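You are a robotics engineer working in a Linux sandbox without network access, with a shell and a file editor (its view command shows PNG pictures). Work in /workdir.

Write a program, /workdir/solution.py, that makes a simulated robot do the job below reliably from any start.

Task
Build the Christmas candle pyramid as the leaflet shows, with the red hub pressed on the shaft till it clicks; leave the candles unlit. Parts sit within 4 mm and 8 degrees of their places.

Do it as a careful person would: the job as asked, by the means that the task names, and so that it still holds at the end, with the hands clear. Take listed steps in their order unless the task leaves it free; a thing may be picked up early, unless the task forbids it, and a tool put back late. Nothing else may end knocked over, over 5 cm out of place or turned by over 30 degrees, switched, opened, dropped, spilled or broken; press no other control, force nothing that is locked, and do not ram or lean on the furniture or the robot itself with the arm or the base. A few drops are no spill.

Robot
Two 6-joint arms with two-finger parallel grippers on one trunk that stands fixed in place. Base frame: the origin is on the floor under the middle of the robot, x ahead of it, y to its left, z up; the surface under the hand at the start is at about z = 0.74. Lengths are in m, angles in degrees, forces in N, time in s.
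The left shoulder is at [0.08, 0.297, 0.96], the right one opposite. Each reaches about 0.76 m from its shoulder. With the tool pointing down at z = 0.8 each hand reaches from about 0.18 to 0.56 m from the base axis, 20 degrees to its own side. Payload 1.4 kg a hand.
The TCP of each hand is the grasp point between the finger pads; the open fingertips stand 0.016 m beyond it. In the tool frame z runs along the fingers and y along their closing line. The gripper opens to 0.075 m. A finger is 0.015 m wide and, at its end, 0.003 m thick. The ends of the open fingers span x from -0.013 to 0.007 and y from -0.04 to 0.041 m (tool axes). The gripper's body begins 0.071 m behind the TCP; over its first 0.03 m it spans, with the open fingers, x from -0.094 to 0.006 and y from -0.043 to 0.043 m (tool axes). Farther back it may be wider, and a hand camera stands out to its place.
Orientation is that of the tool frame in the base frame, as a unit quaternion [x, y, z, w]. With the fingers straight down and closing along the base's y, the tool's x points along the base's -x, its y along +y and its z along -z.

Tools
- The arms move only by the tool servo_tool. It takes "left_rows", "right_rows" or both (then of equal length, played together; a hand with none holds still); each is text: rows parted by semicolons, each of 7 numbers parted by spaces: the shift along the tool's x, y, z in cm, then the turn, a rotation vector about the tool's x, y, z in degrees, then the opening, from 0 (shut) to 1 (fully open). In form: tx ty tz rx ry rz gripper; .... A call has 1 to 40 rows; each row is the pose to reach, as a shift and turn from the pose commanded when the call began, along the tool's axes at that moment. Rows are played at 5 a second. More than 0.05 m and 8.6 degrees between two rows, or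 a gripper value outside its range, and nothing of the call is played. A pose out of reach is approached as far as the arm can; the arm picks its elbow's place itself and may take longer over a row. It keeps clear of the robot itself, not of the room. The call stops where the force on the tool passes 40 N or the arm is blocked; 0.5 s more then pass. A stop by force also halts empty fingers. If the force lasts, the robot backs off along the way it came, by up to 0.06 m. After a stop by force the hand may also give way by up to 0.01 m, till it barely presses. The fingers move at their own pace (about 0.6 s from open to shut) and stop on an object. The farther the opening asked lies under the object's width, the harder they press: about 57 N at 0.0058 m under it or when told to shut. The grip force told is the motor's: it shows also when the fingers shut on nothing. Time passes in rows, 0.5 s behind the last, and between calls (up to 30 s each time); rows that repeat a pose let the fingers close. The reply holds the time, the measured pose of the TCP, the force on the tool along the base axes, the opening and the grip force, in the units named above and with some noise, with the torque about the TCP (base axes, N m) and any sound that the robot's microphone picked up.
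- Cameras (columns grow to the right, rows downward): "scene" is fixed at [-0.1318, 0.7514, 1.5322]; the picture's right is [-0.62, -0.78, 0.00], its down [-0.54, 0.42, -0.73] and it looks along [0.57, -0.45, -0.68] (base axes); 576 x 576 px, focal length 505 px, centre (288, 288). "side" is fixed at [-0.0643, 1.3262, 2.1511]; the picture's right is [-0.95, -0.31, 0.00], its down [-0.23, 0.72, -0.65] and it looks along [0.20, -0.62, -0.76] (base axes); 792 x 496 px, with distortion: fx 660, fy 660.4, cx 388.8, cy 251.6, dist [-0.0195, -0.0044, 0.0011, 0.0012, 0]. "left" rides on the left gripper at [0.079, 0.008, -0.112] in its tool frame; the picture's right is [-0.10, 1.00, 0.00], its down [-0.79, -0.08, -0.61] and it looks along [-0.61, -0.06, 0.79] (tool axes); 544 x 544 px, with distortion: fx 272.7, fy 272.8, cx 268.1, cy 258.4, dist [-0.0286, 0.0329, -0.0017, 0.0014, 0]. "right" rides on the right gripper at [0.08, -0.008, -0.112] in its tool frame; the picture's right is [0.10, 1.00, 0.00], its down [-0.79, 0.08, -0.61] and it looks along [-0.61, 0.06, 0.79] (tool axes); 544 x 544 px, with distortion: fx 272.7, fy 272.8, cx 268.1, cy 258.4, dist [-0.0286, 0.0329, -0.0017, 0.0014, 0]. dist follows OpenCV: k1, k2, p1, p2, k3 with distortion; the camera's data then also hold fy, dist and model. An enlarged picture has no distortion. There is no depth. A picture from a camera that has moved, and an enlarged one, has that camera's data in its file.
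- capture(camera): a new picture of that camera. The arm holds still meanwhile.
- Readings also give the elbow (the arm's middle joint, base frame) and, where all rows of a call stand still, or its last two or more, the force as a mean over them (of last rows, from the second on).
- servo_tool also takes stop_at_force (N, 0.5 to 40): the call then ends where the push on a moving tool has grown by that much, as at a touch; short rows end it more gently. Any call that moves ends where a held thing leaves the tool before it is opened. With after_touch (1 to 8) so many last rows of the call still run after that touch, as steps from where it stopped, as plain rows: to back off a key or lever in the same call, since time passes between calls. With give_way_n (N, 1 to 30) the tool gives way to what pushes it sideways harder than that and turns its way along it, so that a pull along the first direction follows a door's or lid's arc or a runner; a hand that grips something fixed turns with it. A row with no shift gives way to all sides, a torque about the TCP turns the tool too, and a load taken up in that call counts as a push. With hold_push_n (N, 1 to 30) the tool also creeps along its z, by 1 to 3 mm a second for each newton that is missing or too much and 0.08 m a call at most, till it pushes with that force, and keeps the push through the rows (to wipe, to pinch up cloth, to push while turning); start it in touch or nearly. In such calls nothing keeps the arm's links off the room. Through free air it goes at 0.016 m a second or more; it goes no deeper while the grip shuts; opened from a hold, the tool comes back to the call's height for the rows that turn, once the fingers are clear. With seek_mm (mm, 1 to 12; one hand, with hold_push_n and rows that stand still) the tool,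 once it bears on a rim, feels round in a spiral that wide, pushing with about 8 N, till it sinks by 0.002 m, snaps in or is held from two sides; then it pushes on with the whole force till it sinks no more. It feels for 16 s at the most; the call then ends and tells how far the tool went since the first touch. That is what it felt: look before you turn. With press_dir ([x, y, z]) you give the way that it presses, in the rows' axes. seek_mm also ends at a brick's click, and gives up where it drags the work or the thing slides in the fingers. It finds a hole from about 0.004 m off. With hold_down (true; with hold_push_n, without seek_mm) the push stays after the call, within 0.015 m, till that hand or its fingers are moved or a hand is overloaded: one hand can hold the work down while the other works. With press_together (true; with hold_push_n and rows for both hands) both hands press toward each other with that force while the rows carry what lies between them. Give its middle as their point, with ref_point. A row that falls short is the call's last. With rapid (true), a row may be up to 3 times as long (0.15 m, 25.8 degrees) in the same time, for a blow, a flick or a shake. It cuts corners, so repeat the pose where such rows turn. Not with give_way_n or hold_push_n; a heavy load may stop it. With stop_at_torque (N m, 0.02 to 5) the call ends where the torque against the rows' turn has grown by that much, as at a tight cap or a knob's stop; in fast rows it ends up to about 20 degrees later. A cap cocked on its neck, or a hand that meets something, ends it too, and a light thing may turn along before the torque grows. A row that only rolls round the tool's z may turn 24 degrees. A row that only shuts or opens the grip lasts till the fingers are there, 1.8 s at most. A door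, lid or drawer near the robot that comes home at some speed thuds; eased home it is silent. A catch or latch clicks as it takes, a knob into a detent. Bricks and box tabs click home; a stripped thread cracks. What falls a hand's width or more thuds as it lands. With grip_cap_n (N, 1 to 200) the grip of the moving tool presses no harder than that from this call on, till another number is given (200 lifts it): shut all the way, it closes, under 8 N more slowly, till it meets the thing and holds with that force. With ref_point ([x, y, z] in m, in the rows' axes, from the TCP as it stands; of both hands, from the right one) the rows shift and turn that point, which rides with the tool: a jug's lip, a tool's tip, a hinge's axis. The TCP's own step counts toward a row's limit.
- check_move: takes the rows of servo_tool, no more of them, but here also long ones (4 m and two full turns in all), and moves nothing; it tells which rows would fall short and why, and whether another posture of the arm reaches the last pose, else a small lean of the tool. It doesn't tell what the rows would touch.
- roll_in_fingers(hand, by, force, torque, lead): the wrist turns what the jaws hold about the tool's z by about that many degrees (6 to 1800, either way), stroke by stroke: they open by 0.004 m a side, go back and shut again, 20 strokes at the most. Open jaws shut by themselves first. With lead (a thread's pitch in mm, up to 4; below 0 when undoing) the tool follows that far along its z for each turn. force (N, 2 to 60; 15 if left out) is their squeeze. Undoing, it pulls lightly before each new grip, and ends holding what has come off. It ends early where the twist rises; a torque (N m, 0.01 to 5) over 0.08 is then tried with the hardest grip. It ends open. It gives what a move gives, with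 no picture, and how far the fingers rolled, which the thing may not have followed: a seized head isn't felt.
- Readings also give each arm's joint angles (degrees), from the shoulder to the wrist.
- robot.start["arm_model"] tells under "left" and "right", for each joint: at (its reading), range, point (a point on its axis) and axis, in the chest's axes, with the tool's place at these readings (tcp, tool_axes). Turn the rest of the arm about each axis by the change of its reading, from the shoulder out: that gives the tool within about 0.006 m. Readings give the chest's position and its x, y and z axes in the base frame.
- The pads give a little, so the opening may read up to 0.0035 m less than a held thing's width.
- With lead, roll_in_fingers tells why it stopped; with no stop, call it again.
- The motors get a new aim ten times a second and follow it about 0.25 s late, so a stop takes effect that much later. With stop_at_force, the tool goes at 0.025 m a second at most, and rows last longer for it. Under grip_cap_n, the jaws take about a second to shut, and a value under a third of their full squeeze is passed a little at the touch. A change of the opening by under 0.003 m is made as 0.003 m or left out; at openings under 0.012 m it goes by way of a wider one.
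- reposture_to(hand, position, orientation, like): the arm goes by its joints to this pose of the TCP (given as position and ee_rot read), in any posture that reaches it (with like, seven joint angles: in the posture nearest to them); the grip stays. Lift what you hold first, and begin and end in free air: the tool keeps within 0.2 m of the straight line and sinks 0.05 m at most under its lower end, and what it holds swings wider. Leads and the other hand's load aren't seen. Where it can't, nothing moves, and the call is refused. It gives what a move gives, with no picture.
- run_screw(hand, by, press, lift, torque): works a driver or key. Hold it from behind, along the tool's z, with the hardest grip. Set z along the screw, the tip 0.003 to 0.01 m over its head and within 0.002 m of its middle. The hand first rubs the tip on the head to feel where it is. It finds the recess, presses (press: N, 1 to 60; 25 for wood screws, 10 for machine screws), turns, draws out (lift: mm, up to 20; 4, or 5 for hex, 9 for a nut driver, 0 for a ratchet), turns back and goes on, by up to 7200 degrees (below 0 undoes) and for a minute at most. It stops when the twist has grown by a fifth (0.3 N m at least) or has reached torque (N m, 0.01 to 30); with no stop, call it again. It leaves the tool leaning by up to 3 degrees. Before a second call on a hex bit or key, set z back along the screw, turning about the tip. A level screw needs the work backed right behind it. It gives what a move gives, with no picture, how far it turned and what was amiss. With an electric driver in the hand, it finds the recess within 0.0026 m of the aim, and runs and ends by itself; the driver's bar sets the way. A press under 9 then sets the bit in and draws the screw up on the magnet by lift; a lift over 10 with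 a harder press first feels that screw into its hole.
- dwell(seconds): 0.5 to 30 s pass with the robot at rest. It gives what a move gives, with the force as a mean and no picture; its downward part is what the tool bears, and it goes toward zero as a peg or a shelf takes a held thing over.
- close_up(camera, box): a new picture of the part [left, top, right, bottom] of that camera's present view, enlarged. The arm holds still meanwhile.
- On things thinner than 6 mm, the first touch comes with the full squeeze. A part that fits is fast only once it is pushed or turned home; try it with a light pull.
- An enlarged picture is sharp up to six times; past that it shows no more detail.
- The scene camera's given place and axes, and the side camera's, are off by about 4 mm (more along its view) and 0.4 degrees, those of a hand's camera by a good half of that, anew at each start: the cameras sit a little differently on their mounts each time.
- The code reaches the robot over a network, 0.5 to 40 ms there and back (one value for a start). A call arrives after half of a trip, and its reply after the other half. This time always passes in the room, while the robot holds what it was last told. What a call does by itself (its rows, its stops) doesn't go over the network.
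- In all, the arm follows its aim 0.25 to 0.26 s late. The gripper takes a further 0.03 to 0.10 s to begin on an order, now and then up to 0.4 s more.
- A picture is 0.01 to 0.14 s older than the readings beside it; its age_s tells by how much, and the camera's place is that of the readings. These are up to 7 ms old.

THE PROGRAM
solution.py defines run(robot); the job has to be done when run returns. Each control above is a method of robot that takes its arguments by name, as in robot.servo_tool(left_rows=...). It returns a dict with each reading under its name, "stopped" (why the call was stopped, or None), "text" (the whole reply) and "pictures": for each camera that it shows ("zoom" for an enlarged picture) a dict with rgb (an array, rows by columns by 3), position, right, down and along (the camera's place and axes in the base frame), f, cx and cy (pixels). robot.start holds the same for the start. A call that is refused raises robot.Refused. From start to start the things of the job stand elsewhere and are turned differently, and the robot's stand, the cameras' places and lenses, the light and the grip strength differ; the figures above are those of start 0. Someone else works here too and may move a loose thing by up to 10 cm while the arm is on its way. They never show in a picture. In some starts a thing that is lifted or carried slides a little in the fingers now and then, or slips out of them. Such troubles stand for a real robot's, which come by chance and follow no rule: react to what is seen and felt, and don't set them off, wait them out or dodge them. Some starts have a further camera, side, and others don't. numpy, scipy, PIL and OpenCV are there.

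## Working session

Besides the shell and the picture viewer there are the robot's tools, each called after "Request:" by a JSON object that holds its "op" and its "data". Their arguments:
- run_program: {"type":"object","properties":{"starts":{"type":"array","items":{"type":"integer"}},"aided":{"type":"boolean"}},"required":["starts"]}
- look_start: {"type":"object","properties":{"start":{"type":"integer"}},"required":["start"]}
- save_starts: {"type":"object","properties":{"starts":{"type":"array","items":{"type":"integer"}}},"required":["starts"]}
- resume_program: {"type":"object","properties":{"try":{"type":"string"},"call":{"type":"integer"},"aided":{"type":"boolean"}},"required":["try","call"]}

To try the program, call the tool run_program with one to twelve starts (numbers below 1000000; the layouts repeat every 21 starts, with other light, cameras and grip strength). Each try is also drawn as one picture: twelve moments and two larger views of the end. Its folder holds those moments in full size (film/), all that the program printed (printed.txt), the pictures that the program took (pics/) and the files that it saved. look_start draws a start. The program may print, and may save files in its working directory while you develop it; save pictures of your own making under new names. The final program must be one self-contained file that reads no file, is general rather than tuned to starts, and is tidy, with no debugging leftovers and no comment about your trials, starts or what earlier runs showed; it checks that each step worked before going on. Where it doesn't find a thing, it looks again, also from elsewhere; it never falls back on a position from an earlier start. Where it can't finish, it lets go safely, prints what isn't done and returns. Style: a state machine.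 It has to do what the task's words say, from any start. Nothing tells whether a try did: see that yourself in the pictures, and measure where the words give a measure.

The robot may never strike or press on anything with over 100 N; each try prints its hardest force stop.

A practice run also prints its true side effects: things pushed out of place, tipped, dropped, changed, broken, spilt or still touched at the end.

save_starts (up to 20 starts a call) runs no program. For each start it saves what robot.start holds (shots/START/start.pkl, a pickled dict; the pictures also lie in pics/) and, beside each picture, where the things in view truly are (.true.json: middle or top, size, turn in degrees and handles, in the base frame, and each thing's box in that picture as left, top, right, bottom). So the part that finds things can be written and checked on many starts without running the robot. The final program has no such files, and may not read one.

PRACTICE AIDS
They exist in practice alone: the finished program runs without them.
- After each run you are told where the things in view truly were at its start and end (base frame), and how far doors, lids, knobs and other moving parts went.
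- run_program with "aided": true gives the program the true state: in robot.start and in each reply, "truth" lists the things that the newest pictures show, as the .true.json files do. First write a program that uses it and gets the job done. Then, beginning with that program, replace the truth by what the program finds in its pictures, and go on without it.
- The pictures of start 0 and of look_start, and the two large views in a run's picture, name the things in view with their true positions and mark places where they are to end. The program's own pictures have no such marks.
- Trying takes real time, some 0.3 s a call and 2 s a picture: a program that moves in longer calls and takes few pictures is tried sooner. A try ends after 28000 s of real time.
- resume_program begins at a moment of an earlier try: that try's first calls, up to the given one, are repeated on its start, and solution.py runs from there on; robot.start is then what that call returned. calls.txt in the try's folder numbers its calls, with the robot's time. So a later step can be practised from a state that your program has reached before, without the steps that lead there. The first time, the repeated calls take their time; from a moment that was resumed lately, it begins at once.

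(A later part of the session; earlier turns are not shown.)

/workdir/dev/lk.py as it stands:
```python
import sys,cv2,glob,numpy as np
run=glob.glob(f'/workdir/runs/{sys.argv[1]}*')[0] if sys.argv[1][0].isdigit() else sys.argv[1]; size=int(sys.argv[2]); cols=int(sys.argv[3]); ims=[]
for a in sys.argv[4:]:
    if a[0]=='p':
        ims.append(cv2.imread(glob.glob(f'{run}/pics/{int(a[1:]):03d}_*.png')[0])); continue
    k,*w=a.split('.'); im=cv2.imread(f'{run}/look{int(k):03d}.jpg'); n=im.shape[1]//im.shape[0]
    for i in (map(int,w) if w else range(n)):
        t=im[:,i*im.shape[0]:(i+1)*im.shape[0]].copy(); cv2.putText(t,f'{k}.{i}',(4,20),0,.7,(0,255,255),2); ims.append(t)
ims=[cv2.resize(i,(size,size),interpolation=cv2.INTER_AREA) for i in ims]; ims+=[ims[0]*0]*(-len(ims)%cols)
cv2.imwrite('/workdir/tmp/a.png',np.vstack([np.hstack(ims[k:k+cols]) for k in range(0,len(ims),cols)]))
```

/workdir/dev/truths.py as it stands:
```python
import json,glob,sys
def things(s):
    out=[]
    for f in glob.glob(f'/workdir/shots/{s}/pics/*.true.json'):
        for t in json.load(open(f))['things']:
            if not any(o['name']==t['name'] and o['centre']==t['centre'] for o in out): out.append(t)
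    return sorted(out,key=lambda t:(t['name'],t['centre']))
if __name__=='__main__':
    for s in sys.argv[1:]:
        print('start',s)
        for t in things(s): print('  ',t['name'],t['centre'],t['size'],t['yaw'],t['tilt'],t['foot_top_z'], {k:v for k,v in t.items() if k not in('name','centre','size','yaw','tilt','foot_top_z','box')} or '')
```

```bash
cd /workdir; tail -n +13 runs/016*/dev.txt | cut -c1-64 | head -150
```

```text
===== turntable call 36
route [('right', 60, 97)] 11.1 0.2s
look 13 r tray 0.98/85 hand  -0.7   1.7  -3.0   0.5   0.6  -0.2
     turntable 0.68/408  -1.9  -1.3  -0.5   0.7  -3.5  -2.9 | sd
look 14 r tray 0.98/56 hand  -0.9   1.0  -0.3   0.1   0.1   0.1
     turntable 0.68/376   0.5  -0.2  -0.3  -0.1   0.0  -0.9 | sd
   grasp miss [ 0.3   0.23 -0.41]
   width 6.7 7.8
look 15 r tray 0.96/49 hand  -1.0   0.1  -1.5  -0.1   0.3   0.0
     turntable 0.60/324  -0.9   0.9   5.9   0.3  -2.0   1.0 | sd
look 16 r tray 0.74/133 hand  -1.0   0.0  -1.5  -0.1   0.1   0.2
     turntable 0.56/167  -0.4   0.3  -1.1  -0.6  -0.2   0.2 | sd
look 17 l tray 0.00/0 hand   0.9  -0.0   0.4   0.0  -0.4   0.1
     turntable 0.73/524  -0.6  -0.3  -0.7   0.2   4.6  -0.5 | sd
put right 11.5 lean 62 call 54
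look 18 r tray 0.82/235 hand  -1.0  -0.1   0.7   0.1   0.0   0.1
     turntable 0.99/371  -2.1  -0.2   0.5  -2.9   0.6  -1.8 | sd
     base      0.95/77    0.2   0.6   0.1   0.0   0.1  -0.3 | sd
look 19 r tray 0.85/225 hand   0.7  -1.8   1.0   0.1  -0.2  -0.3
     turntable 0.99/368   0.4   0.0  -0.8   0.2   0.5   0.1 | sd
     base      0.94/89    0.1   0.2   0.0   0.0  -0.0   0.1 | sd
   hover [ 1.49  2.44 -1.29] [ 0.44 -0.3  -0.  ] short [1.02 0.7
look 20 r tray 0.85/230 hand  -0.5   0.4   0.3   0.0  -0.1  -0.0
     turntable 0.99/365   0.7   0.0  -1.6   0.3   1.0   0.2 | sd
     base      0.91/90    0.1  -0.1  -0.0   0.0  -0.0   0.0 | sd
   hover [ 3.51 -0.21 -1.4 ] [ 0.92 -1.02 -0.  ] short [1.31 0.3
look 21 r tray 0.87/208 hand  -0.7  -0.1   0.2   0.0  -0.0   0.1
     turntable 0.99/368   0.9  -0.1  -1.9   0.9   1.3   0.3 | sd
     base      0.94/87   -0.1   0.1  -0.0   0.0  -0.0   0.0 | sd
   hover [ 2.2  1.6 -1.3] [ 1.05 -1.06 -0.  ] short [-0.06  1.49
look 22 r tray 0.84/194 hand  -1.5   0.8   0.7   0.1  -0.0   0.2
     turntable 0.98/372   0.4   0.0  -0.9   0.7   0.6   0.3 | sd
     base      0.95/84    0.1   0.0  -0.0   0.0  -0.0  -0.0 | sd
   hover [ 4.38  0.05 -1.36] [ 0.73 -0.68 -0.  ] short [1.39 1.9
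look 23 r tray 0.85/189 hand   0.5  -1.1   0.2  -0.0  -0.1  -0.2
     turntable 0.97/370   0.1   0.0  -0.2   0.2   0.2   0.1 | sd
     base      0.96/80    0.1   0.2  -0.0   0.0  -0.0  -0.0 | sd
   hover [ 2.49  1.91 -1.27] [ 0.68 -0.47 -0.  ] short [2.46 2.5
look 24 r tray 0.84/195 hand   0.5  -0.5  -0.5  -0.0   0.0  -0.1
     turntable 0.98/366   0.0  -0.0  -0.1   0.1   0.1   0.0 | sd
     base      0.93/82   -0.2  -0.2  -0.0   0.0  -0.0  -0.0 | sd
   hover [ 0.5   0.98 -1.46] [ 0.88 -0.95 -0.  ] short [1.65 2.2
look 25 r tray 0.85/194 hand   0.0  -0.4  -0.3  -0.0  -0.0  -0.0
     turntable 0.98/371   0.1   0.0  -0.1   0.1   0.1   0.0 | sd
     base      0.93/82   -0.0   0.0   0.0   0.0  -0.0  -0.0 | sd
   hover [ 2.45  0.41 -1.4 ] [ 0.81 -0.92 -0.  ] short [2.8  1.6
look 26 r tray 0.86/192 hand  -0.2  -0.1   0.2   0.0  -0.0   0.0
     turntable 0.98/368   0.0   0.0   0.1  -0.0  -0.0   0.0 | sd
     base      0.95/82   -0.0   0.1  -0.0   0.0  -0.0  -0.0 | sd
   hover [ 1.99  1.78 -1.5 ] [ 0.84 -0.7  -0.  ] short [3.18 2.8
look 27 r tray 0.85/183 hand  -0.9   0.8   0.1   0.0  -0.0   0.2
     turntable 0.99/369   0.0  -0.0  -0.3   0.1   0.1   0.0 | sd
     base      0.96/84   -0.0  -0.1  -0.0   0.0  -0.0  -0.1 | sd
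   entered [-0.83 -0.51 -0.12] [ 0.38 -0.17  0.  ] [ 0.41 -0.5  
look 28 r tray 0.36/179 hand  -0.6   0.3   0.1   0.1   0.0   0.1
     turntable 0.99/365   1.3   0.1  -3.5   1.7   2.2   0.8 | sd
     base      0.20/398  -0.3   0.6   0.1   0.0   0.0   0.1 | sd
   down [-0.46  1.86  2.12] [ 1.43 -1.74 -0.  ] [-6.49 -5.31 12.
look 29 r tray 0.87/234 hand  -1.6  -1.6  -0.7  -0.1  -0.0   0.0
     turntable 0.95/421  -1.4  -1.8  -2.2   0.3  -0.5  -0.0 | sd
     base      0.92/348   1.3   0.1   0.1  -0.2   0.2  -0.0 | sd
   final [ 0.29  0.53 -1.15] [-0.21  0.1   0.  ] at [-0.29 -0.53
===== snowman call 92
route [('left', 30, 57)] 12.5 0.7s
look 30 l tray 0.72/289 hand  -0.5  -1.0   1.4  -0.2   0.0   0.3
     snowman   0.86/192  -0.8  -1.0  -5.9  -0.3  -0.4  -0.0 | sd
look 31 l tray 0.77/284 hand  -0.7  -0.1   0.6  -0.0  -0.0  -0.0
     snowman   0.94/181   0.0   0.6   0.8   1.6   0.5   0.0 | sd
   grasp miss [-1.26  2.53 -2.16]
look 32 l tray 0.74/282 hand  -0.2  -0.1  -0.0   0.0   0.1  -0.0
     snowman   0.91/199   0.3   0.0   0.3  -0.4  -0.6  -0.0 | sd
   grasp miss [ 0.54 -0.53 -0.97]
   width 20.299999999999997 14.6
blocked Lost(<<run_path>.Thing object at 0x7f61651d73f0>)
```

```bash
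cd /workdir; python3 dev/lk.py 016 400 4 13.1 15.1 17 19.1 28 29.1 30.1 31.1 32.1; python3 dev/truths.py 6 | cut -c1-120 | grep -v -E "paddle|pillar"
```

```text
start 6
   eight-sided pyramid base [0.57, 0.16, 0.758] [0.206, 0.206, 0.018] -90.0 0 [0.749, 0.767] 
   top cross [0.615, -0.032, 0.761] [0.128, 0.128, 0.024] -90.0 0 [0.749, 0.773] 
   white turntable [0.615, -0.159, 0.84] [0.112, 0.112, 0.18] -90.0 0 [0.75, 0.93] 
   wooden fir tree [0.369, 0.319, 0.782] [0.03, 0.03, 0.067] -43.0 0 [0.749, 0.816] 
   wooden fir tree [0.386, -0.074, 0.782] [0.03, 0.03, 0.067] 1.0 0 [0.749, 0.816] 
   wooden snowman [0.338, 0.232, 0.769] [0.028, 0.028, 0.059] -125.0 0 [0.74, 0.799] 
```

View /workdir/tmp/a.png

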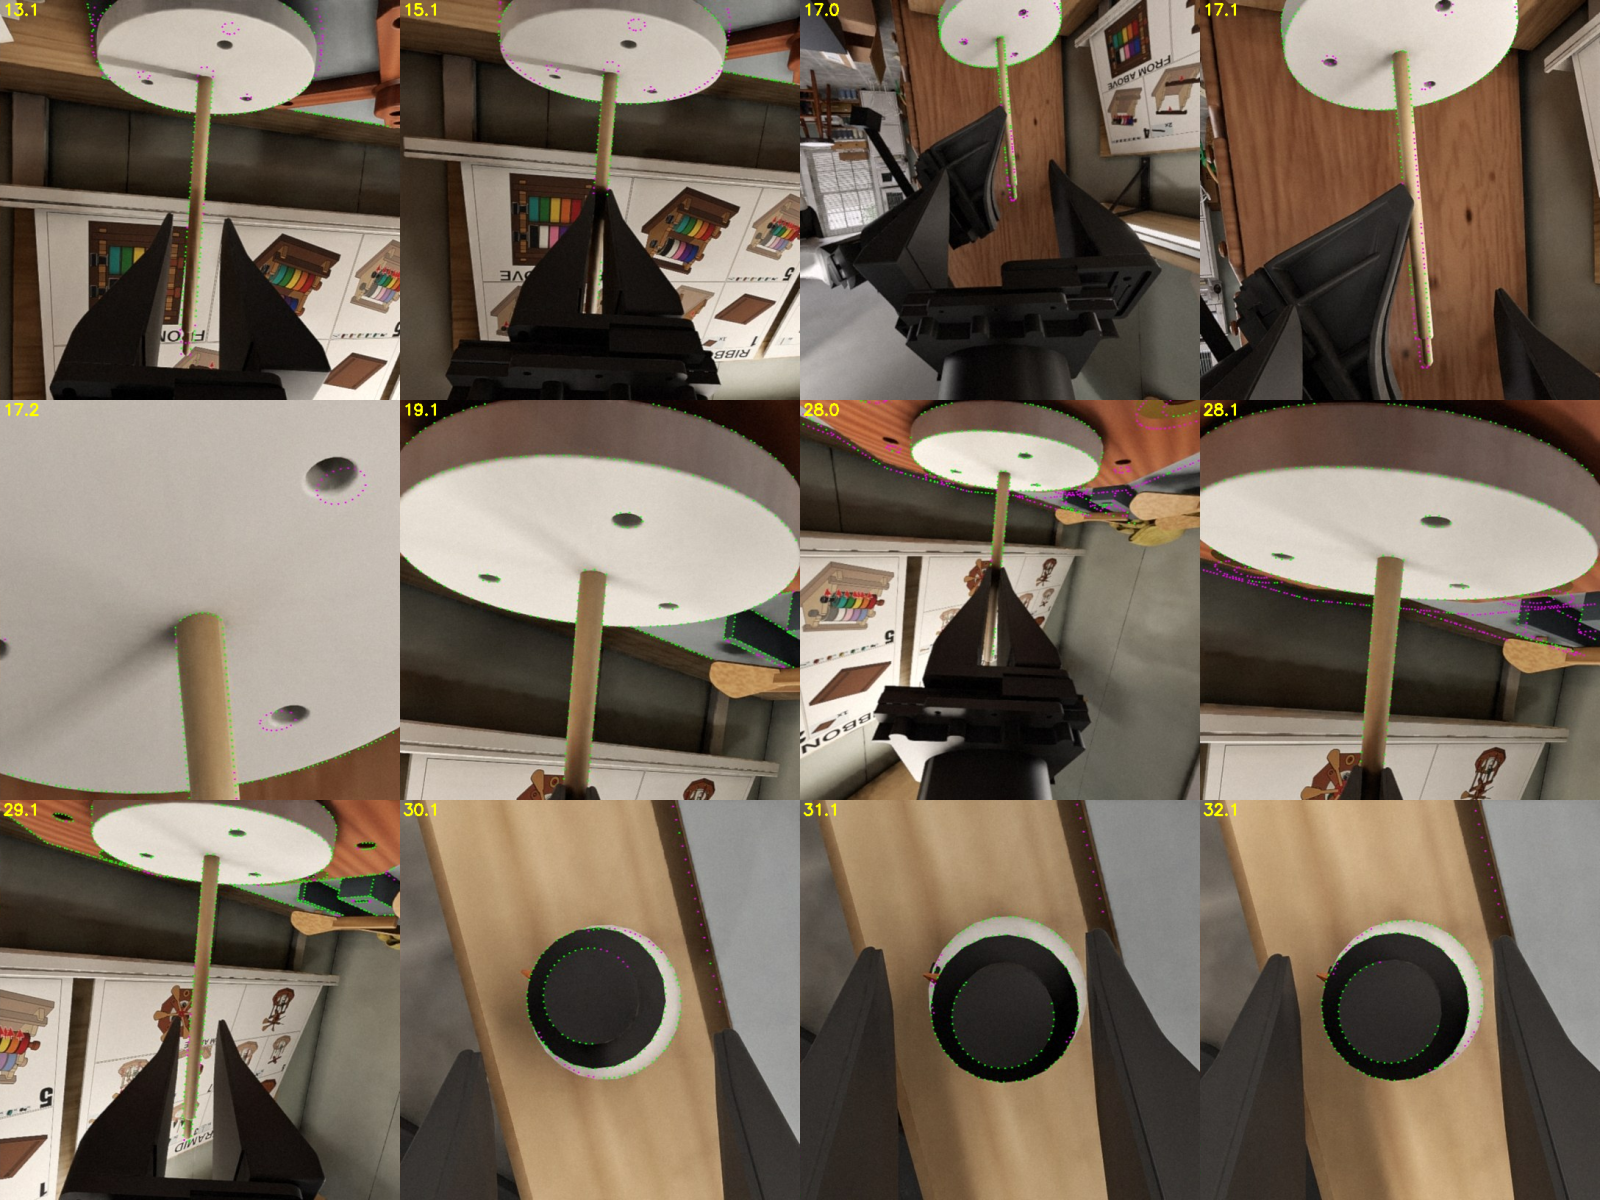

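```bash
cd /workdir; wc -l src/* dev/*.py; cat src/a_geo.py src/b_shape.py src/c_parts.py
```

```text
   187 src/a_geo.py
   204 src/b_shape.py
   130 src/c_parts.py
   215 src/d_see.py
    49 src/e_find.py
   221 src/f_arm.py
   122 src/g_plan.py
   186 src/h_world.py
   149 src/i_grips.py
   123 src/j_hands.py
    24 dev/base.py
    63 dev/dims.py
    22 dev/dry.py
    27 dev/expA.py
    19 dev/expB.py
    24 dev/expC.py
    56 dev/expD.py
     3 dev/expE.py
    39 dev/f1.py
    28 dev/f2.py
    33 dev/fake.py
    33 dev/hook.py
     9 dev/jq.py
    10 dev/lk.py
    19 dev/logs.py
    13 dev/mont.py
    46 dev/ortho.py
     8 dev/proj.py
    18 dev/rec.py
    18 dev/replay.py
    36 dev/simple.py
    16 dev/survey.py
    28 dev/t1.py
    15 dev/t10.py
    20 dev/t11.py
    15 dev/t12.py
    33 dev/t2.py
    39 dev/t3.py
    34 dev/t4.py
    11 dev/t5.py
    10 dev/t6.py
    23 dev/t7.py
    21 dev/t8.py
    27 dev/t9.py
    11 dev/truths.py
    10 dev/world.py
     7 dev/zoom.py
  2454 total
import collections
import functools
import itertools
import math
import time

import cv2
import numpy as np
import scipy.fft
from scipy.sparse.csgraph import dijkstra
from scipy.spatial.transform import Rotation

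cv2.setNumThreads(1)

# ---------------------------------------------------------------------------------------------
# Geometry. Poses are 4x4 matrices, lengths are in metres, angles in radians.
# ---------------------------------------------------------------------------------------------

MM = 0.001
DEG = math.pi / 180
EX, EY, EZ = np.eye(3)


def vec(*values):
    return np.array(values, float)


def norm(v):
    return np.linalg.norm(v, axis=-1)


def unit(v):
    return v / np.maximum(norm(v), 1e-12)[..., None]


def wrap(angle, period=2 * math.pi):
    return (angle + period / 2) % period - period / 2


def rot(rotvec):
    return cv2.Rodrigues(np.asarray(rotvec, float))[0]


def rotvec(matrix):
    return Rotation.from_matrix(matrix).as_rotvec()


def rot_about(axis, angle):
    """Rotation matrices about the x, y or z axis (0, 1, 2), for any array of angles."""
    angle = np.asarray(angle, float)
    i, j = (axis + 1) % 3, (axis + 2) % 3
    out = np.zeros(angle.shape + (3, 3))
    out[..., axis, axis] = 1
    out[..., i, i] = out[..., j, j] = np.cos(angle)
    out[..., j, i] = np.sin(angle)
    out[..., i, j] = -np.sin(angle)
    return out


def rx(angle):
    return rot_about(0, angle)


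def ry(angle):
    return rot_about(1, angle)


def rz(angle):
    return rot_about(2, angle)


def rot_between(a, b):
    """The shortest rotation that takes the unit vector a to the unit vector b."""
    axis = np.cross(a, b)
    if norm(axis) < 1e-9 and a @ b < 0:
        axis = np.cross(a, EX if abs(a[0]) < 0.9 else EY) * 1e-9
    return rot(unit(axis) * math.atan2(norm(axis), a @ b))


def pose(position=(0, 0, 0), rotation=None):
    position = np.asarray(position, float)
    rotation = np.eye(3) if rotation is None else rotation
    out = np.zeros(np.broadcast_shapes(position.shape[:-1], rotation.shape[:-2]) + (4, 4))
    out[..., :3, :3] = rotation
    out[..., :3, 3] = position
    out[..., 3, 3] = 1
    return out


def inv(T):
    back = np.swapaxes(T[..., :3, :3], -1, -2)
    return pose(-(back @ T[..., :3, 3:])[..., 0], back)


def apply(T, points):
    """Points (n, 3) or one point, carried by one pose or by an array of poses."""
    points = np.asarray(points, float)
    if points.ndim == 1:
        return T[..., :3, :3] @ points + T[..., :3, 3]
    return points @ np.swapaxes(T[..., :3, :3], -1, -2) + T[..., None, :3, 3]


def shifted(T, shift):
    out = np.array(T)
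    out[..., :3, 3] += shift
    return out


def turned(T, rotation, centre):
    return pose(centre - rotation @ centre, rotation) @ T


def nudged(T, step):
    """The pose shifted by step[:3] and turned about its own origin by step[3:], in the outer axes."""
    return pose(T[:3, 3] + step[:3], rot(step[3:]) @ T[:3, :3])


def gap(A, B):
    """The step that takes pose A to pose B."""
    return np.concatenate([B[:3, 3] - A[:3, 3], rotvec(B[:3, :3] @ A[:3, :3].T)])


def yaw_of(T):
    return math.atan2(T[1, 0] - T[0, 1], T[0, 0] + T[1, 1])


def polar(radius, angle, z=0.0):
    return vec(radius * math.cos(angle), radius * math.sin(angle), z)


# ---------------------------------------------------------------------------------------------
# Arm kinematics. The six angles are swing, shoulder, elbow, wrist pitch, wrist yaw and roll,
# all zero with the upper arm upright, the forearm ahead and the fingers pointing down.
# ---------------------------------------------------------------------------------------------

SHOULDER_AHEAD = 0.02
UPPER_ARM = 0.264
FOREARM = vec(0.245, 0, 0.06)
WRIST_DROP = 0.074
WRIST_TO_TCP = vec(0.044, 0, 0.1663)
FINGERS_DOWN = np.diag([-1.0, 1.0, -1.0])
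JOINT_LOW = vec(-148, -88, -88, -178, -88, -118) * DEG
JOINT_HIGH = vec(148, 118, 85, -2, 88, 118) * DEG


def arm_frames(root, q):
    """The joints' places (..., 6, 3), their axes (..., 6, 3) and the tool's pose."""
    q = np.asarray(q, float)
    swing = rz(q[..., 0])
    upper = swing @ ry(q[..., 1])
    fore = upper @ ry(q[..., 2])
    pitch = fore @ ry(q[..., 3])
    yaw = pitch @ rx(q[..., 4])
    tool = yaw @ rz(q[..., 5]) @ FINGERS_DOWN
    shoulder = root + swing[..., 0] * SHOULDER_AHEAD
    elbow = shoulder + upper[..., 2] * UPPER_ARM
    knuckle = elbow + fore @ FOREARM
    wrist = knuckle - pitch[..., 2] * WRIST_DROP
    points = np.stack([root + 0 * wrist, shoulder, elbow, knuckle, wrist, wrist], -2)
    axes = np.stack([swing[..., 2]] + [swing[..., 1]] * 3 + [pitch[..., 0], yaw[..., 2]], -2)
    return points, axes, pose(wrist + tool @ WRIST_TO_TCP, tool)


def arm_angles(root, T):
    """Joint angles for tool poses, and the room left to the nearest limit (below 0: out of reach)."""
    wrist = T[..., :3, 3] - T[..., :3, :3] @ WRIST_TO_TCP - root
    swing = np.arctan2(wrist[..., 1], wrist[..., 0])
    M = rz(-swing) @ T[..., :3, :3] @ FINGERS_DOWN
    pitch = np.arctan2(M[..., 0, 2], M[..., 2, 2])
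    yaw = -np.arcsin(np.clip(M[..., 1, 2], -1, 1))
    roll = np.arctan2(M[..., 1, 0], M[..., 1, 1])
    ahead = norm(wrist[..., :2]) - SHOULDER_AHEAD + WRIST_DROP * np.sin(pitch)
    up = wrist[..., 2] + WRIST_DROP * np.cos(pitch)
    fore = norm(FOREARM)
    cosine = (ahead ** 2 + up ** 2 - UPPER_ARM ** 2 - fore ** 2) / (2 * UPPER_ARM * fore)
    bend = np.arccos(np.clip(cosine, -1, 1))
    shoulder = np.arctan2(ahead, up) - np.arctan2(fore * np.sin(bend), UPPER_ARM + fore * np.cos(bend))
    elbow = bend - math.atan2(FOREARM[0], FOREARM[2])
    q = np.stack([swing, shoulder, elbow, wrap(pitch - shoulder - elbow + math.pi / 2) - math.pi / 2,
                  yaw, roll], -1)
    room = np.minimum(q - JOINT_LOW, JOINT_HIGH - q).min(-1)
    return q, np.minimum(room, (0.97 - cosine) * 2)


def tool_axes(heading, lean, spin=0.0):
    """Fingers down with the camera behind, leaned toward the heading and spun about their own axis."""
    return rz(heading) @ ry(-np.asarray(lean)) @ rz(spin) @ FINGERS_DOWN


# ---------------------------------------------------------------------------------------------
# Shapes: edges for matching against pictures, convex cells for hiding and clearance.
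# ---------------------------------------------------------------------------------------------

TRAY, HOLE, TEAK, PINE, RED, GREEN, WHITE, BLACK, BRASS = range(9)
CELL_FACES = 14
GOLDEN = 0.6180339887
FAR = 20 * MM
SPOKES = np.array(list(itertools.product((-1, -0.3, 0.3, 1), repeat=3)))


def ring(radius, count, start=0.0, centre=(0, 0)):
    angles = start + np.arange(count) * 2 * math.pi / count
    return np.stack([np.cos(angles), np.sin(angles)], 1) * radius + centre


def rectangle(x0, x1, y0, y1, bevel=0.0):
    if not bevel:
        return vec((x0, y0), (x1, y0), (x1, y1), (x0, y1))
    return vec((x0 + bevel, y0), (x1 - bevel, y0), (x1, y0 + bevel), (x1, y1 - bevel),
               (x1 - bevel, y1), (x0 + bevel, y1), (x0, y1 - bevel), (x0, y0 + bevel))


def with_z(outline, z):
    return np.column_stack([outline, np.full(len(outline), float(z))])


def midpoints(length, spacing):
    count = max(1, round(length / spacing))
    return (np.arange(count) + 0.5) / count


def thinned(points, grain):
    return points[np.unique(np.round(points / grain) @ (1, 1e4, 1e8), return_index=True)[1]]


class Shape:
    """Built in millimetres, kept in metres."""

    def __init__(self, spacing=1.0, grain=4.0):
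        self.spacing, self.grain, self.grid = spacing, grain, None
        self.edges, self.limbs, self.planes, self.spheres, self.skin = [], [], [], [], []

    def edge(self, points, tangents, normal_a, normal_b, stuff_a, stuff_b=None):
        """Points where face a, to the tangent's left, meets face b. Without stuff_b: an outline only."""
        columns = [points * MM, tangents, normal_a, normal_b, [stuff_a], [-1 if stuff_b is None else stuff_b]]
        self.edges.append(np.hstack([np.broadcast_to(c, (len(points), np.shape(c)[-1])) for c in columns]))

    def line(self, start, end, *faces):
        self.edge(start + midpoints(norm(end - start), self.spacing)[:, None] * (end - start),
                  unit(end - start), *faces)

    def patch(self, a, b, c, d):
        """Covers the face between the lines ab and cd with skin points."""
        u, v = (np.linspace(0, 1, 2 + int(max(norm(p), norm(q)) / self.grain * 1.5))
                for p, q in ((b - a, d - c), (c - a, d - b)))
        near, far = a + u[:, None] * (b - a), c + u[:, None] * (d - c)
        self.skin.append((near + v[:, None, None] * (far - near)).reshape(-1, 3) * MM)

    def cell(self, lower, upper):
        """A convex solid between two outlines that run anticlockwise; returns its faces' normals."""
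        points = np.vstack([lower, upper])
        onward = np.roll(lower + upper, -1, 0) - lower - upper
        top = unit(np.cross(onward[0], onward[1]))
        normals = np.vstack([unit(np.cross(onward, upper - lower)), -top, top])
        planes = np.column_stack([normals, (points @ normals.T).max(0) * MM])
        self.planes.append(planes[np.arange(CELL_FACES) % len(planes)])
        centre = (points.min(0) + points.max(0)) / 2
        self.spheres.append(np.append(centre, norm(points - centre).max()) * MM)
        return normals

    def loft(self, lower, upper, stuff=None, sharp=True, foot=True, lid=True):
        """A convex solid with its edges; one that is not sharp shows only its outline."""
        normals = self.cell(lower, upper)
        crease = stuff if sharp else None
        count = len(lower)
        for i in range(count):
            j = (i + 1) % count
            self.patch(lower[i], lower[j], upper[i], upper[j])
            if lid:
                self.patch(upper[i], upper[j], upper.mean(0), upper.mean(0))
            if stuff is None:
                continue
            if lid:
                self.line(upper[i], upper[j], normals[-1], normals[i], stuff, crease)
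            if foot:
                self.line(lower[i], lower[j], normals[i], normals[-2], stuff, crease)
            self.line(lower[j], upper[j], normals[i], normals[j], stuff, crease)
        return self

    def prism(self, outline, z0, z1, stuff=None, frame=np.eye(4), **style):
        return self.loft(apply(frame, with_z(outline, z0)), apply(frame, with_z(outline, z1)), stuff, **style)

    def box(self, x0, x1, y0, y1, z0, z1, stuff=None, **style):
        return self.prism(rectangle(x0, x1, y0, y1), z0, z1, stuff, **style)

    def mark(self, outline, z, inside, outside):
        """A hole's rim or an inlay on a face that looks up."""
        points = with_z(outline, z)
        for start, end in zip(points, np.roll(points, -1, 0)):
            self.line(start, end, EZ, EZ, inside, outside)
        return self

    def disc(self, centre, radius, z, inside, outside):
        count = max(16, round(2 * math.pi * radius / self.spacing))
        self.edge(with_z(ring(radius, count, 0, centre), z), with_z(ring(1, count, math.pi / 2), 0),
                  EZ, EZ, inside, outside)
        return self

    def lathe(self, profile, stuff, creases=()):
        """A turned solid about z. The profile holds (radius, z) from the foot up; creases index it."""
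        profile = np.array(profile, float)
        profile = np.vstack([(0, profile[0, 1]), profile, (0, profile[-1, 1])])
        steps = np.diff(profile, axis=0)
        normals = unit(np.column_stack([steps[:, 1], -steps[:, 0]]))
        for k, (start, step, normal) in enumerate(zip(profile, steps, normals)):
            if step[1] > 0:
                along = start + midpoints(norm(step), self.spacing)[:, None] * step
                self.limbs.append(np.column_stack([along * MM, np.tile([*normal, stuff], (len(along), 1))]))
                end = start + step
                self.cell(with_z(ring(start[0], 12), start[1]), with_z(ring(end[0], 12), end[1]))
            for radius, z in start + np.linspace(0, 1, 1 + int(norm(step) / 4), endpoint=False)[:, None] * step:
                self.skin.append(with_z(ring(radius, 3 + int(radius * 1.5), z), z) * MM)
            bulge = k and steps[k - 1, 0] * step[1] - steps[k - 1, 1] * step[0] > 0
            if bulge or k - 1 in creases:
                count = max(12, round(2 * math.pi * start[0] / self.spacing))
                above, below = (with_z(ring(n[0], count), n[1]) for n in (normal, normals[k - 1]))
                self.edge(with_z(ring(start[0], count), start[1]), with_z(ring(1, count, math.pi / 2), 0),
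                          above, below, stuff, stuff if k - 1 in creases else None)
        return self

    def done(self):
        self.edges = np.vstack(self.edges or [np.zeros((0, 14))])
        self.limbs = np.vstack(self.limbs or [np.zeros((0, 5))])
        self.planes, self.spheres = np.array(self.planes), np.array(self.spheres)
        skin = np.vstack(self.skin)
        self.corners = skin[np.unique((skin @ SPOKES.T).argmax(0))]
        self.skin = np.vstack([thinned(skin, self.grain * MM), self.corners])
        self.centre = (self.skin.min(0) + self.skin.max(0)) / 2
        self.radius = norm(self.skin - self.centre).max()
        return self

    def outline(self, eye):
        """What shows from eye: points, tangents, the stuff to the left and right (-1: open), and a lottery."""
        point, tangent, a, b = (self.edges[:, k:k + 3] for k in (0, 3, 6, 9))
        stuff_a, stuff_b = self.edges[:, 12], self.edges[:, 13]
        sight = unit(eye - point)
        face_a, face_b = (a * sight).sum(1), (b * sight).sum(1)
        only_a, only_b = (face_a > 0) & (face_b <= 0), (face_b > 0) & (face_a <= 0)
        both = (face_a > 0) & (face_b > 0) & (stuff_b >= 0)
        keep = np.flatnonzero(only_a | only_b | both)
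        flip = only_b[keep] | (both & (face_a < 0.06) & (face_b > face_a))[keep]
        own = np.where(flip & (stuff_b[keep] >= 0), stuff_b[keep], stuff_a[keep])
        other = np.where((both & (np.minimum(face_a, face_b) > 0.06))[keep], stuff_b[keep], -1)
        found = [(point[keep], tangent[keep] * np.where(flip, -1, 1)[:, None], own, other, keep)]
        radius, z, out, up, stuff = self.limbs.T
        cosine = (out * radius + up * (z - eye[2])) / (out * max(math.hypot(*eye[:2]), 1e-9))
        keep = np.flatnonzero(np.abs(cosine) < 1)
        for side in (1, -1):
            angle = math.atan2(eye[1], eye[0]) + side * np.arccos(cosine[keep])
            way = np.column_stack([np.cos(angle), np.sin(angle)])
            found.append((np.column_stack([way * radius[keep, None], z[keep]]),
                          side * np.column_stack([-way * up[keep, None], out[keep]]),
                          stuff[keep], np.full(len(keep), -1), keep))
        point, tangent, own, other, index = (np.concatenate(column) for column in zip(*found))
        return point, tangent, own.astype(int), other.astype(int), index * GOLDEN % 1

    def hides(self, eye, points, margin):
        """Which points lie behind the solid, grown by margin, as seen from eye."""
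        rays = points - eye
        length = norm(rays)
        rays = rays / length[:, None]
        centres = self.spheres[:, :3] - eye
        along = rays @ centres.T
        reach = self.spheres[:, 3] + max(margin, 0) * 1.7
        i, k = np.nonzero(((centres ** 2).sum(1) - along ** 2 < reach ** 2) & (along - reach < length[:, None]))
        planes = self.planes[k]
        rate = np.einsum('pfd,pd->pf', planes[..., :3], rays[i])
        cross = (planes[..., 3] + margin - planes[..., :3] @ eye) / np.where(np.abs(rate) < 1e-9, 1e-9, rate)
        enter = np.where(rate <= -1e-9, cross, 0).max(1, initial=0)
        leave = np.where(rate > -1e-9, cross, np.inf).min(1, initial=np.inf)
        hidden = np.zeros(len(points), bool)
        hidden[i[(enter < leave) & (enter < length[i] - 4 * max(margin, 0))]] = True
        return hidden

    def distance(self, points):
        """How far points lie outside the solid (below 0: inside), up to FAR, read from a grid."""
        if self.grid is None:
            self.step = max(1.0 * MM, np.prod(np.ptp(self.skin, axis=0) + 2 * FAR) ** (1 / 3) / 100)
            self.corner = np.float32(self.skin.min(0) - FAR - self.step)
            axes = [np.arange(low, high + FAR + 2 * self.step, self.step, dtype=np.float32)
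                    for low, high in zip(self.corner, self.skin.max(0))]
            self.grid = np.full([len(axis) for axis in axes], FAR, np.float32)
            for planes, sphere in zip(np.float32(self.planes), self.spheres):
                window = tuple(slice(*np.searchsorted(axis, (c - sphere[3] - FAR, c + sphere[3] + FAR)))
                               for axis, c in zip(axes, sphere))
                x, y, z = np.ix_(*(axis[part] for axis, part in zip(axes, window)))
                depth = functools.reduce(np.maximum, (a * x + b * y + (c * z - d) for a, b, c, d in planes))
                self.grid[window] = np.minimum(self.grid[window], depth)
            self.grid[[0, -1]] = self.grid[:, [0, -1]] = self.grid[:, :, [0, -1]] = FAR
        index = ((points - self.corner) * np.float32(1 / self.step) + np.float32(0.5)).astype(np.int32)
        return self.grid.take(np.ravel_multi_index(np.moveaxis(index, -1, 0), self.grid.shape, mode='clip'))


# ---------------------------------------------------------------------------------------------
# The kit. The world frame is the tray's: origin on its top, x away from the robot, y to the left.
# ---------------------------------------------------------------------------------------------

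D = dict(tx0=-212, tx1=129.6, ty0=-380, ty1=380, tz=9,
         prx=-88, prw=14, pry0=-290, pry1=-124, prz=12,
         crx=-162, crw=14, cry0=-215, cry1=-39, crz=12,
         frx=-162, frw=16, fry0=-16, fry1=128, frz=10, fh=3.5,
         ax0=-153, ax1=-127.4, ay0=153, ay1=337, az=20, sx=-140.1, sl=6.1, sw=3.9, rx=-93.1, rw=2.8, rz=19.8, step=136,
         bh=18, ba=102.7, bp=73.5, bpr=4.6, bc=85, bcr=7.4, bcb=15, b0=4.2, b0b=8,
         ch=9, cw=10.7, cl=85.2, cr=5, cb=5.5, cc=17, cc2=13.7, cz=11.5, cH=24, c0=4.9,
         dr=55.9, dz0=12.4, dz1=21.7, dh=35, dhr=3.4, sr=3.9, sz=163.8, tr=2.5,
         hr=28.7, hh=19, hs0=13.2, hs1=24.8, hsw=3.7, kr=7.2, kz=37,
         pl=62, pw=5, pz0=13, pz1=24.3, pt=10.8, ptw=3.4, pa=36, pb=18.5, pbz=18)


def tray_shape():
    d = D
    s = Shape(2.5, 4.5).box(d['tx0'], d['tx1'], d['ty0'], d['ty1'], -d['tz'], 0, TRAY, foot=False)
    s.box(d['prx'] - d['prw'], d['prx'] + d['prw'], d['pry0'], d['pry1'], 0, d['prz'], TRAY)
    s.box(d['crx'] - d['crw'], d['crx'] + d['crw'], d['cry0'], d['cry1'], 0, d['crz'], TRAY)
    s.box(d['frx'] - d['frw'], d['frx'] + d['frw'], d['fry0'], d['fry1'], 0, d['frz'], TRAY)
    for y in (0, 56, 112):
        s.disc((d['frx'], y), d['fh'], d['frz'], HOLE, TRAY)
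    for x in (0, d['step']):
        s.box(x + d['ax0'], x + d['ax1'], d['ay0'], d['ay1'], 0, d['az'], TRAY)
        s.box(x + d['rx'] - d['rw'], x + d['rx'] + d['rw'], d['ay0'], d['ay1'], 0, d['rz'], TRAY)
        for y in (170, 245, 320):
            s.mark(rectangle(x + d['sx'] - d['sl'], x + d['sx'] + d['sl'], y - d['sw'], y + d['sw']), d['az'], HOLE, TRAY)
    return s.done()


def base_shape():
    d = D
    s = Shape(1.5, 5).prism(ring(d['ba'] / math.cos(math.pi / 8), 8, math.pi / 8), 0, d['bh'], TEAK)
    for centre in ring(d['bp'], 4, math.pi / 4):
        s.disc(centre, d['bpr'], d['bh'], HOLE, TEAK)
    for centre in ring(d['bc'], 4):
        s.disc(centre, d['bcr'], d['bh'], HOLE, BRASS).disc(centre, d['bcb'], d['bh'], BRASS, TEAK)
    return s.disc((0, 0), d['b0'], d['bh'], HOLE, BRASS).disc((0, 0), d['b0b'], d['bh'], BRASS, TEAK).done()


def cross_shape():
    d = D
    s = Shape()
    for k in range(2):
        s.prism(rectangle(-d['cl'], d['cl'], -d['cw'], d['cw'], d['cb']), 0, d['ch'], TEAK,
                pose(rotation=rz((k + 0.5) * math.pi / 2)))
    for centre in ring(d['bp'], 4, math.pi / 4):
        s.disc(centre, d['cr'], d['ch'], HOLE, TEAK)
    s.lathe([(d['cc'], 0), (d['cc'], d['ch']), (d['cc2'], d['cz']), (d['cc2'], d['cH'] - 1.5), (d['cc2'] - 1.5, d['cH'])], TEAK)
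    return s.disc((0, 0), d['c0'], d['cH'], HOLE, TEAK).done()


def turntable_shape():
    d = D
    s = Shape().lathe([(d['dr'], d['dz0']), (d['dr'], d['dz1'])], WHITE, creases=(1,))
    s.lathe([(2.5, 0), (3.7, 2), (3.7, d['dz0'])], PINE)
    s.lathe([(d['sr'], d['dz1']), (d['sr'], d['sz']), (d['tr'], d['sz']), (d['tr'], 178), (1.5, 180)], PINE)
    for centre in ring(d['dh'], 3, math.pi):
        s.disc(centre, d['dhr'], d['dz1'], HOLE, WHITE)
    return s.done()


def hub_shape():
    d = D
    s = Shape().lathe([(d['hr'], 0), (d['hr'], d['hh'])], RED, creases=(1,))
    s.lathe([(d['kr'], d['hh']), (d['kr'], d['kz'] - 3), (d['kr'] - 3, d['kz'])], RED)
    for k in range(6):
        s.mark(rectangle(d['hs0'], d['hs1'], -d['hsw'], d['hsw']) @ rz(k * math.pi / 3)[:2, :2].T, d['hh'], HOLE, RED)
    return s.done()


def pillar_shape():
    return Shape().lathe([(2.8, 0), (4, 1.5), (4, 10), (8, 10), (8, 22), (5, 27), (7.6, 32), (5.3, 38), (7.4, 52), (7.5, 80),
                          (5.5, 97), (7.6, 102), (5, 106), (8, 110), (8, 124), (4, 124), (4, 134.5), (2.4, 137)], PINE).done()


def candle_shape():
    return Shape().lathe([(5.8, 0), (6.9, 1.5), (6.9, 65), (1.3, 73)], RED).done()


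def tree_shape():
    s = Shape().lathe([(2, 0), (3, 1.2), (3, 8), (8.5, 8), (8.5, 11), (3.5, 11), (3.5, 16)], PINE)
    return s.lathe([(15, 16), (15, 24), (10.5, 28), (12, 29), (12, 36), (7.5, 40), (9, 41), (9, 48), (5.5, 54), (6.5, 55), (0.8, 67)], GREEN).done()


def snowman_shape():
    s = Shape().lathe([(2, 0), (3, 1.2), (3, 8)], PINE)
    s.lathe([(7, 8), (12, 13), (14, 20), (12.5, 27), (8, 32), (9.5, 38), (8, 45)], WHITE)
    return s.lathe([(11.5, 45), (11.5, 47), (7.3, 47), (7.3, 59)], BLACK).done()


def paddle_shape():
    """Origin at the middle of the tenon's end; x along the stem, z up."""
    d = D
    s = Shape()
    along = pose((0, 0, 0), vec((0, 0, 1), (1, 0, 0), (0, 1, 0)))
    x0 = -d['pt'] / 2
    s.prism(rectangle(-d['pw'], d['pw'], d['pz0'], d['pz1'], 0.9), x0, x0 + d['pl'], PINE, along, sharp=False)
    s.box(x0, -x0, -d['ptw'], d['ptw'], 0, d['pz0'], PINE, sharp=False)
    half = [(58, 8.7), (102, 20.3), (107, 19.3), (112, 13), (115.2, 6), (116, 2)]
    outline = vec(*[(x, -y) for x, y in half], *half[::-1]) * (1, d['pb'] / 20 / math.cos(d['pa'] * DEG))
    s.prism(outline, -1, 1, PINE, pose((x0, 0, d['pbz']), rx(d['pa'] * DEG)), sharp=False)
    return s.done()


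def finger_shape(side):
    """The finger on the tool's +y or -y side, measured from its pad."""
    s = Shape(1.5)
    cuts = [with_z(rectangle(back, 6, *sorted((side * inner, side * outer))), z) for z, back, inner, outer in
            ((14.5, -6.4, 0, 2.7), (-12, -30, 0.9, 7.1), (-50, -64, 2.7, 23.2), (-63.5, -97, 2.7, 24.5))]
    for upper, lower in zip(cuts, cuts[1:]):
        s.loft(lower, upper, BLACK, sharp=False, foot=False, lid=upper is cuts[0])
    s.box(-97, 7, *sorted((side * -8, side * 25)), -72, -63.5)
    return s.done()


def palm_shape():
    """The gripper's body and motor."""
    s = Shape(grain=7).box(-95, 7, -44, 44, -92, -64).box(-95, -70, -16, 16, -112, -92)
    return s.prism(ring(30, 12, 0, (-44, 0)), -196, -92).done()


def camera_shape():
    """The hand camera on its stalk, in the tool's axes but from the lens."""
    s = Shape().box(-98, 0, -6, 6, -18, -6)
    return s.box(-12, 12, -14, 14, -26, -3, frame=pose(rotation=ry(-38 * DEG))).done()
```

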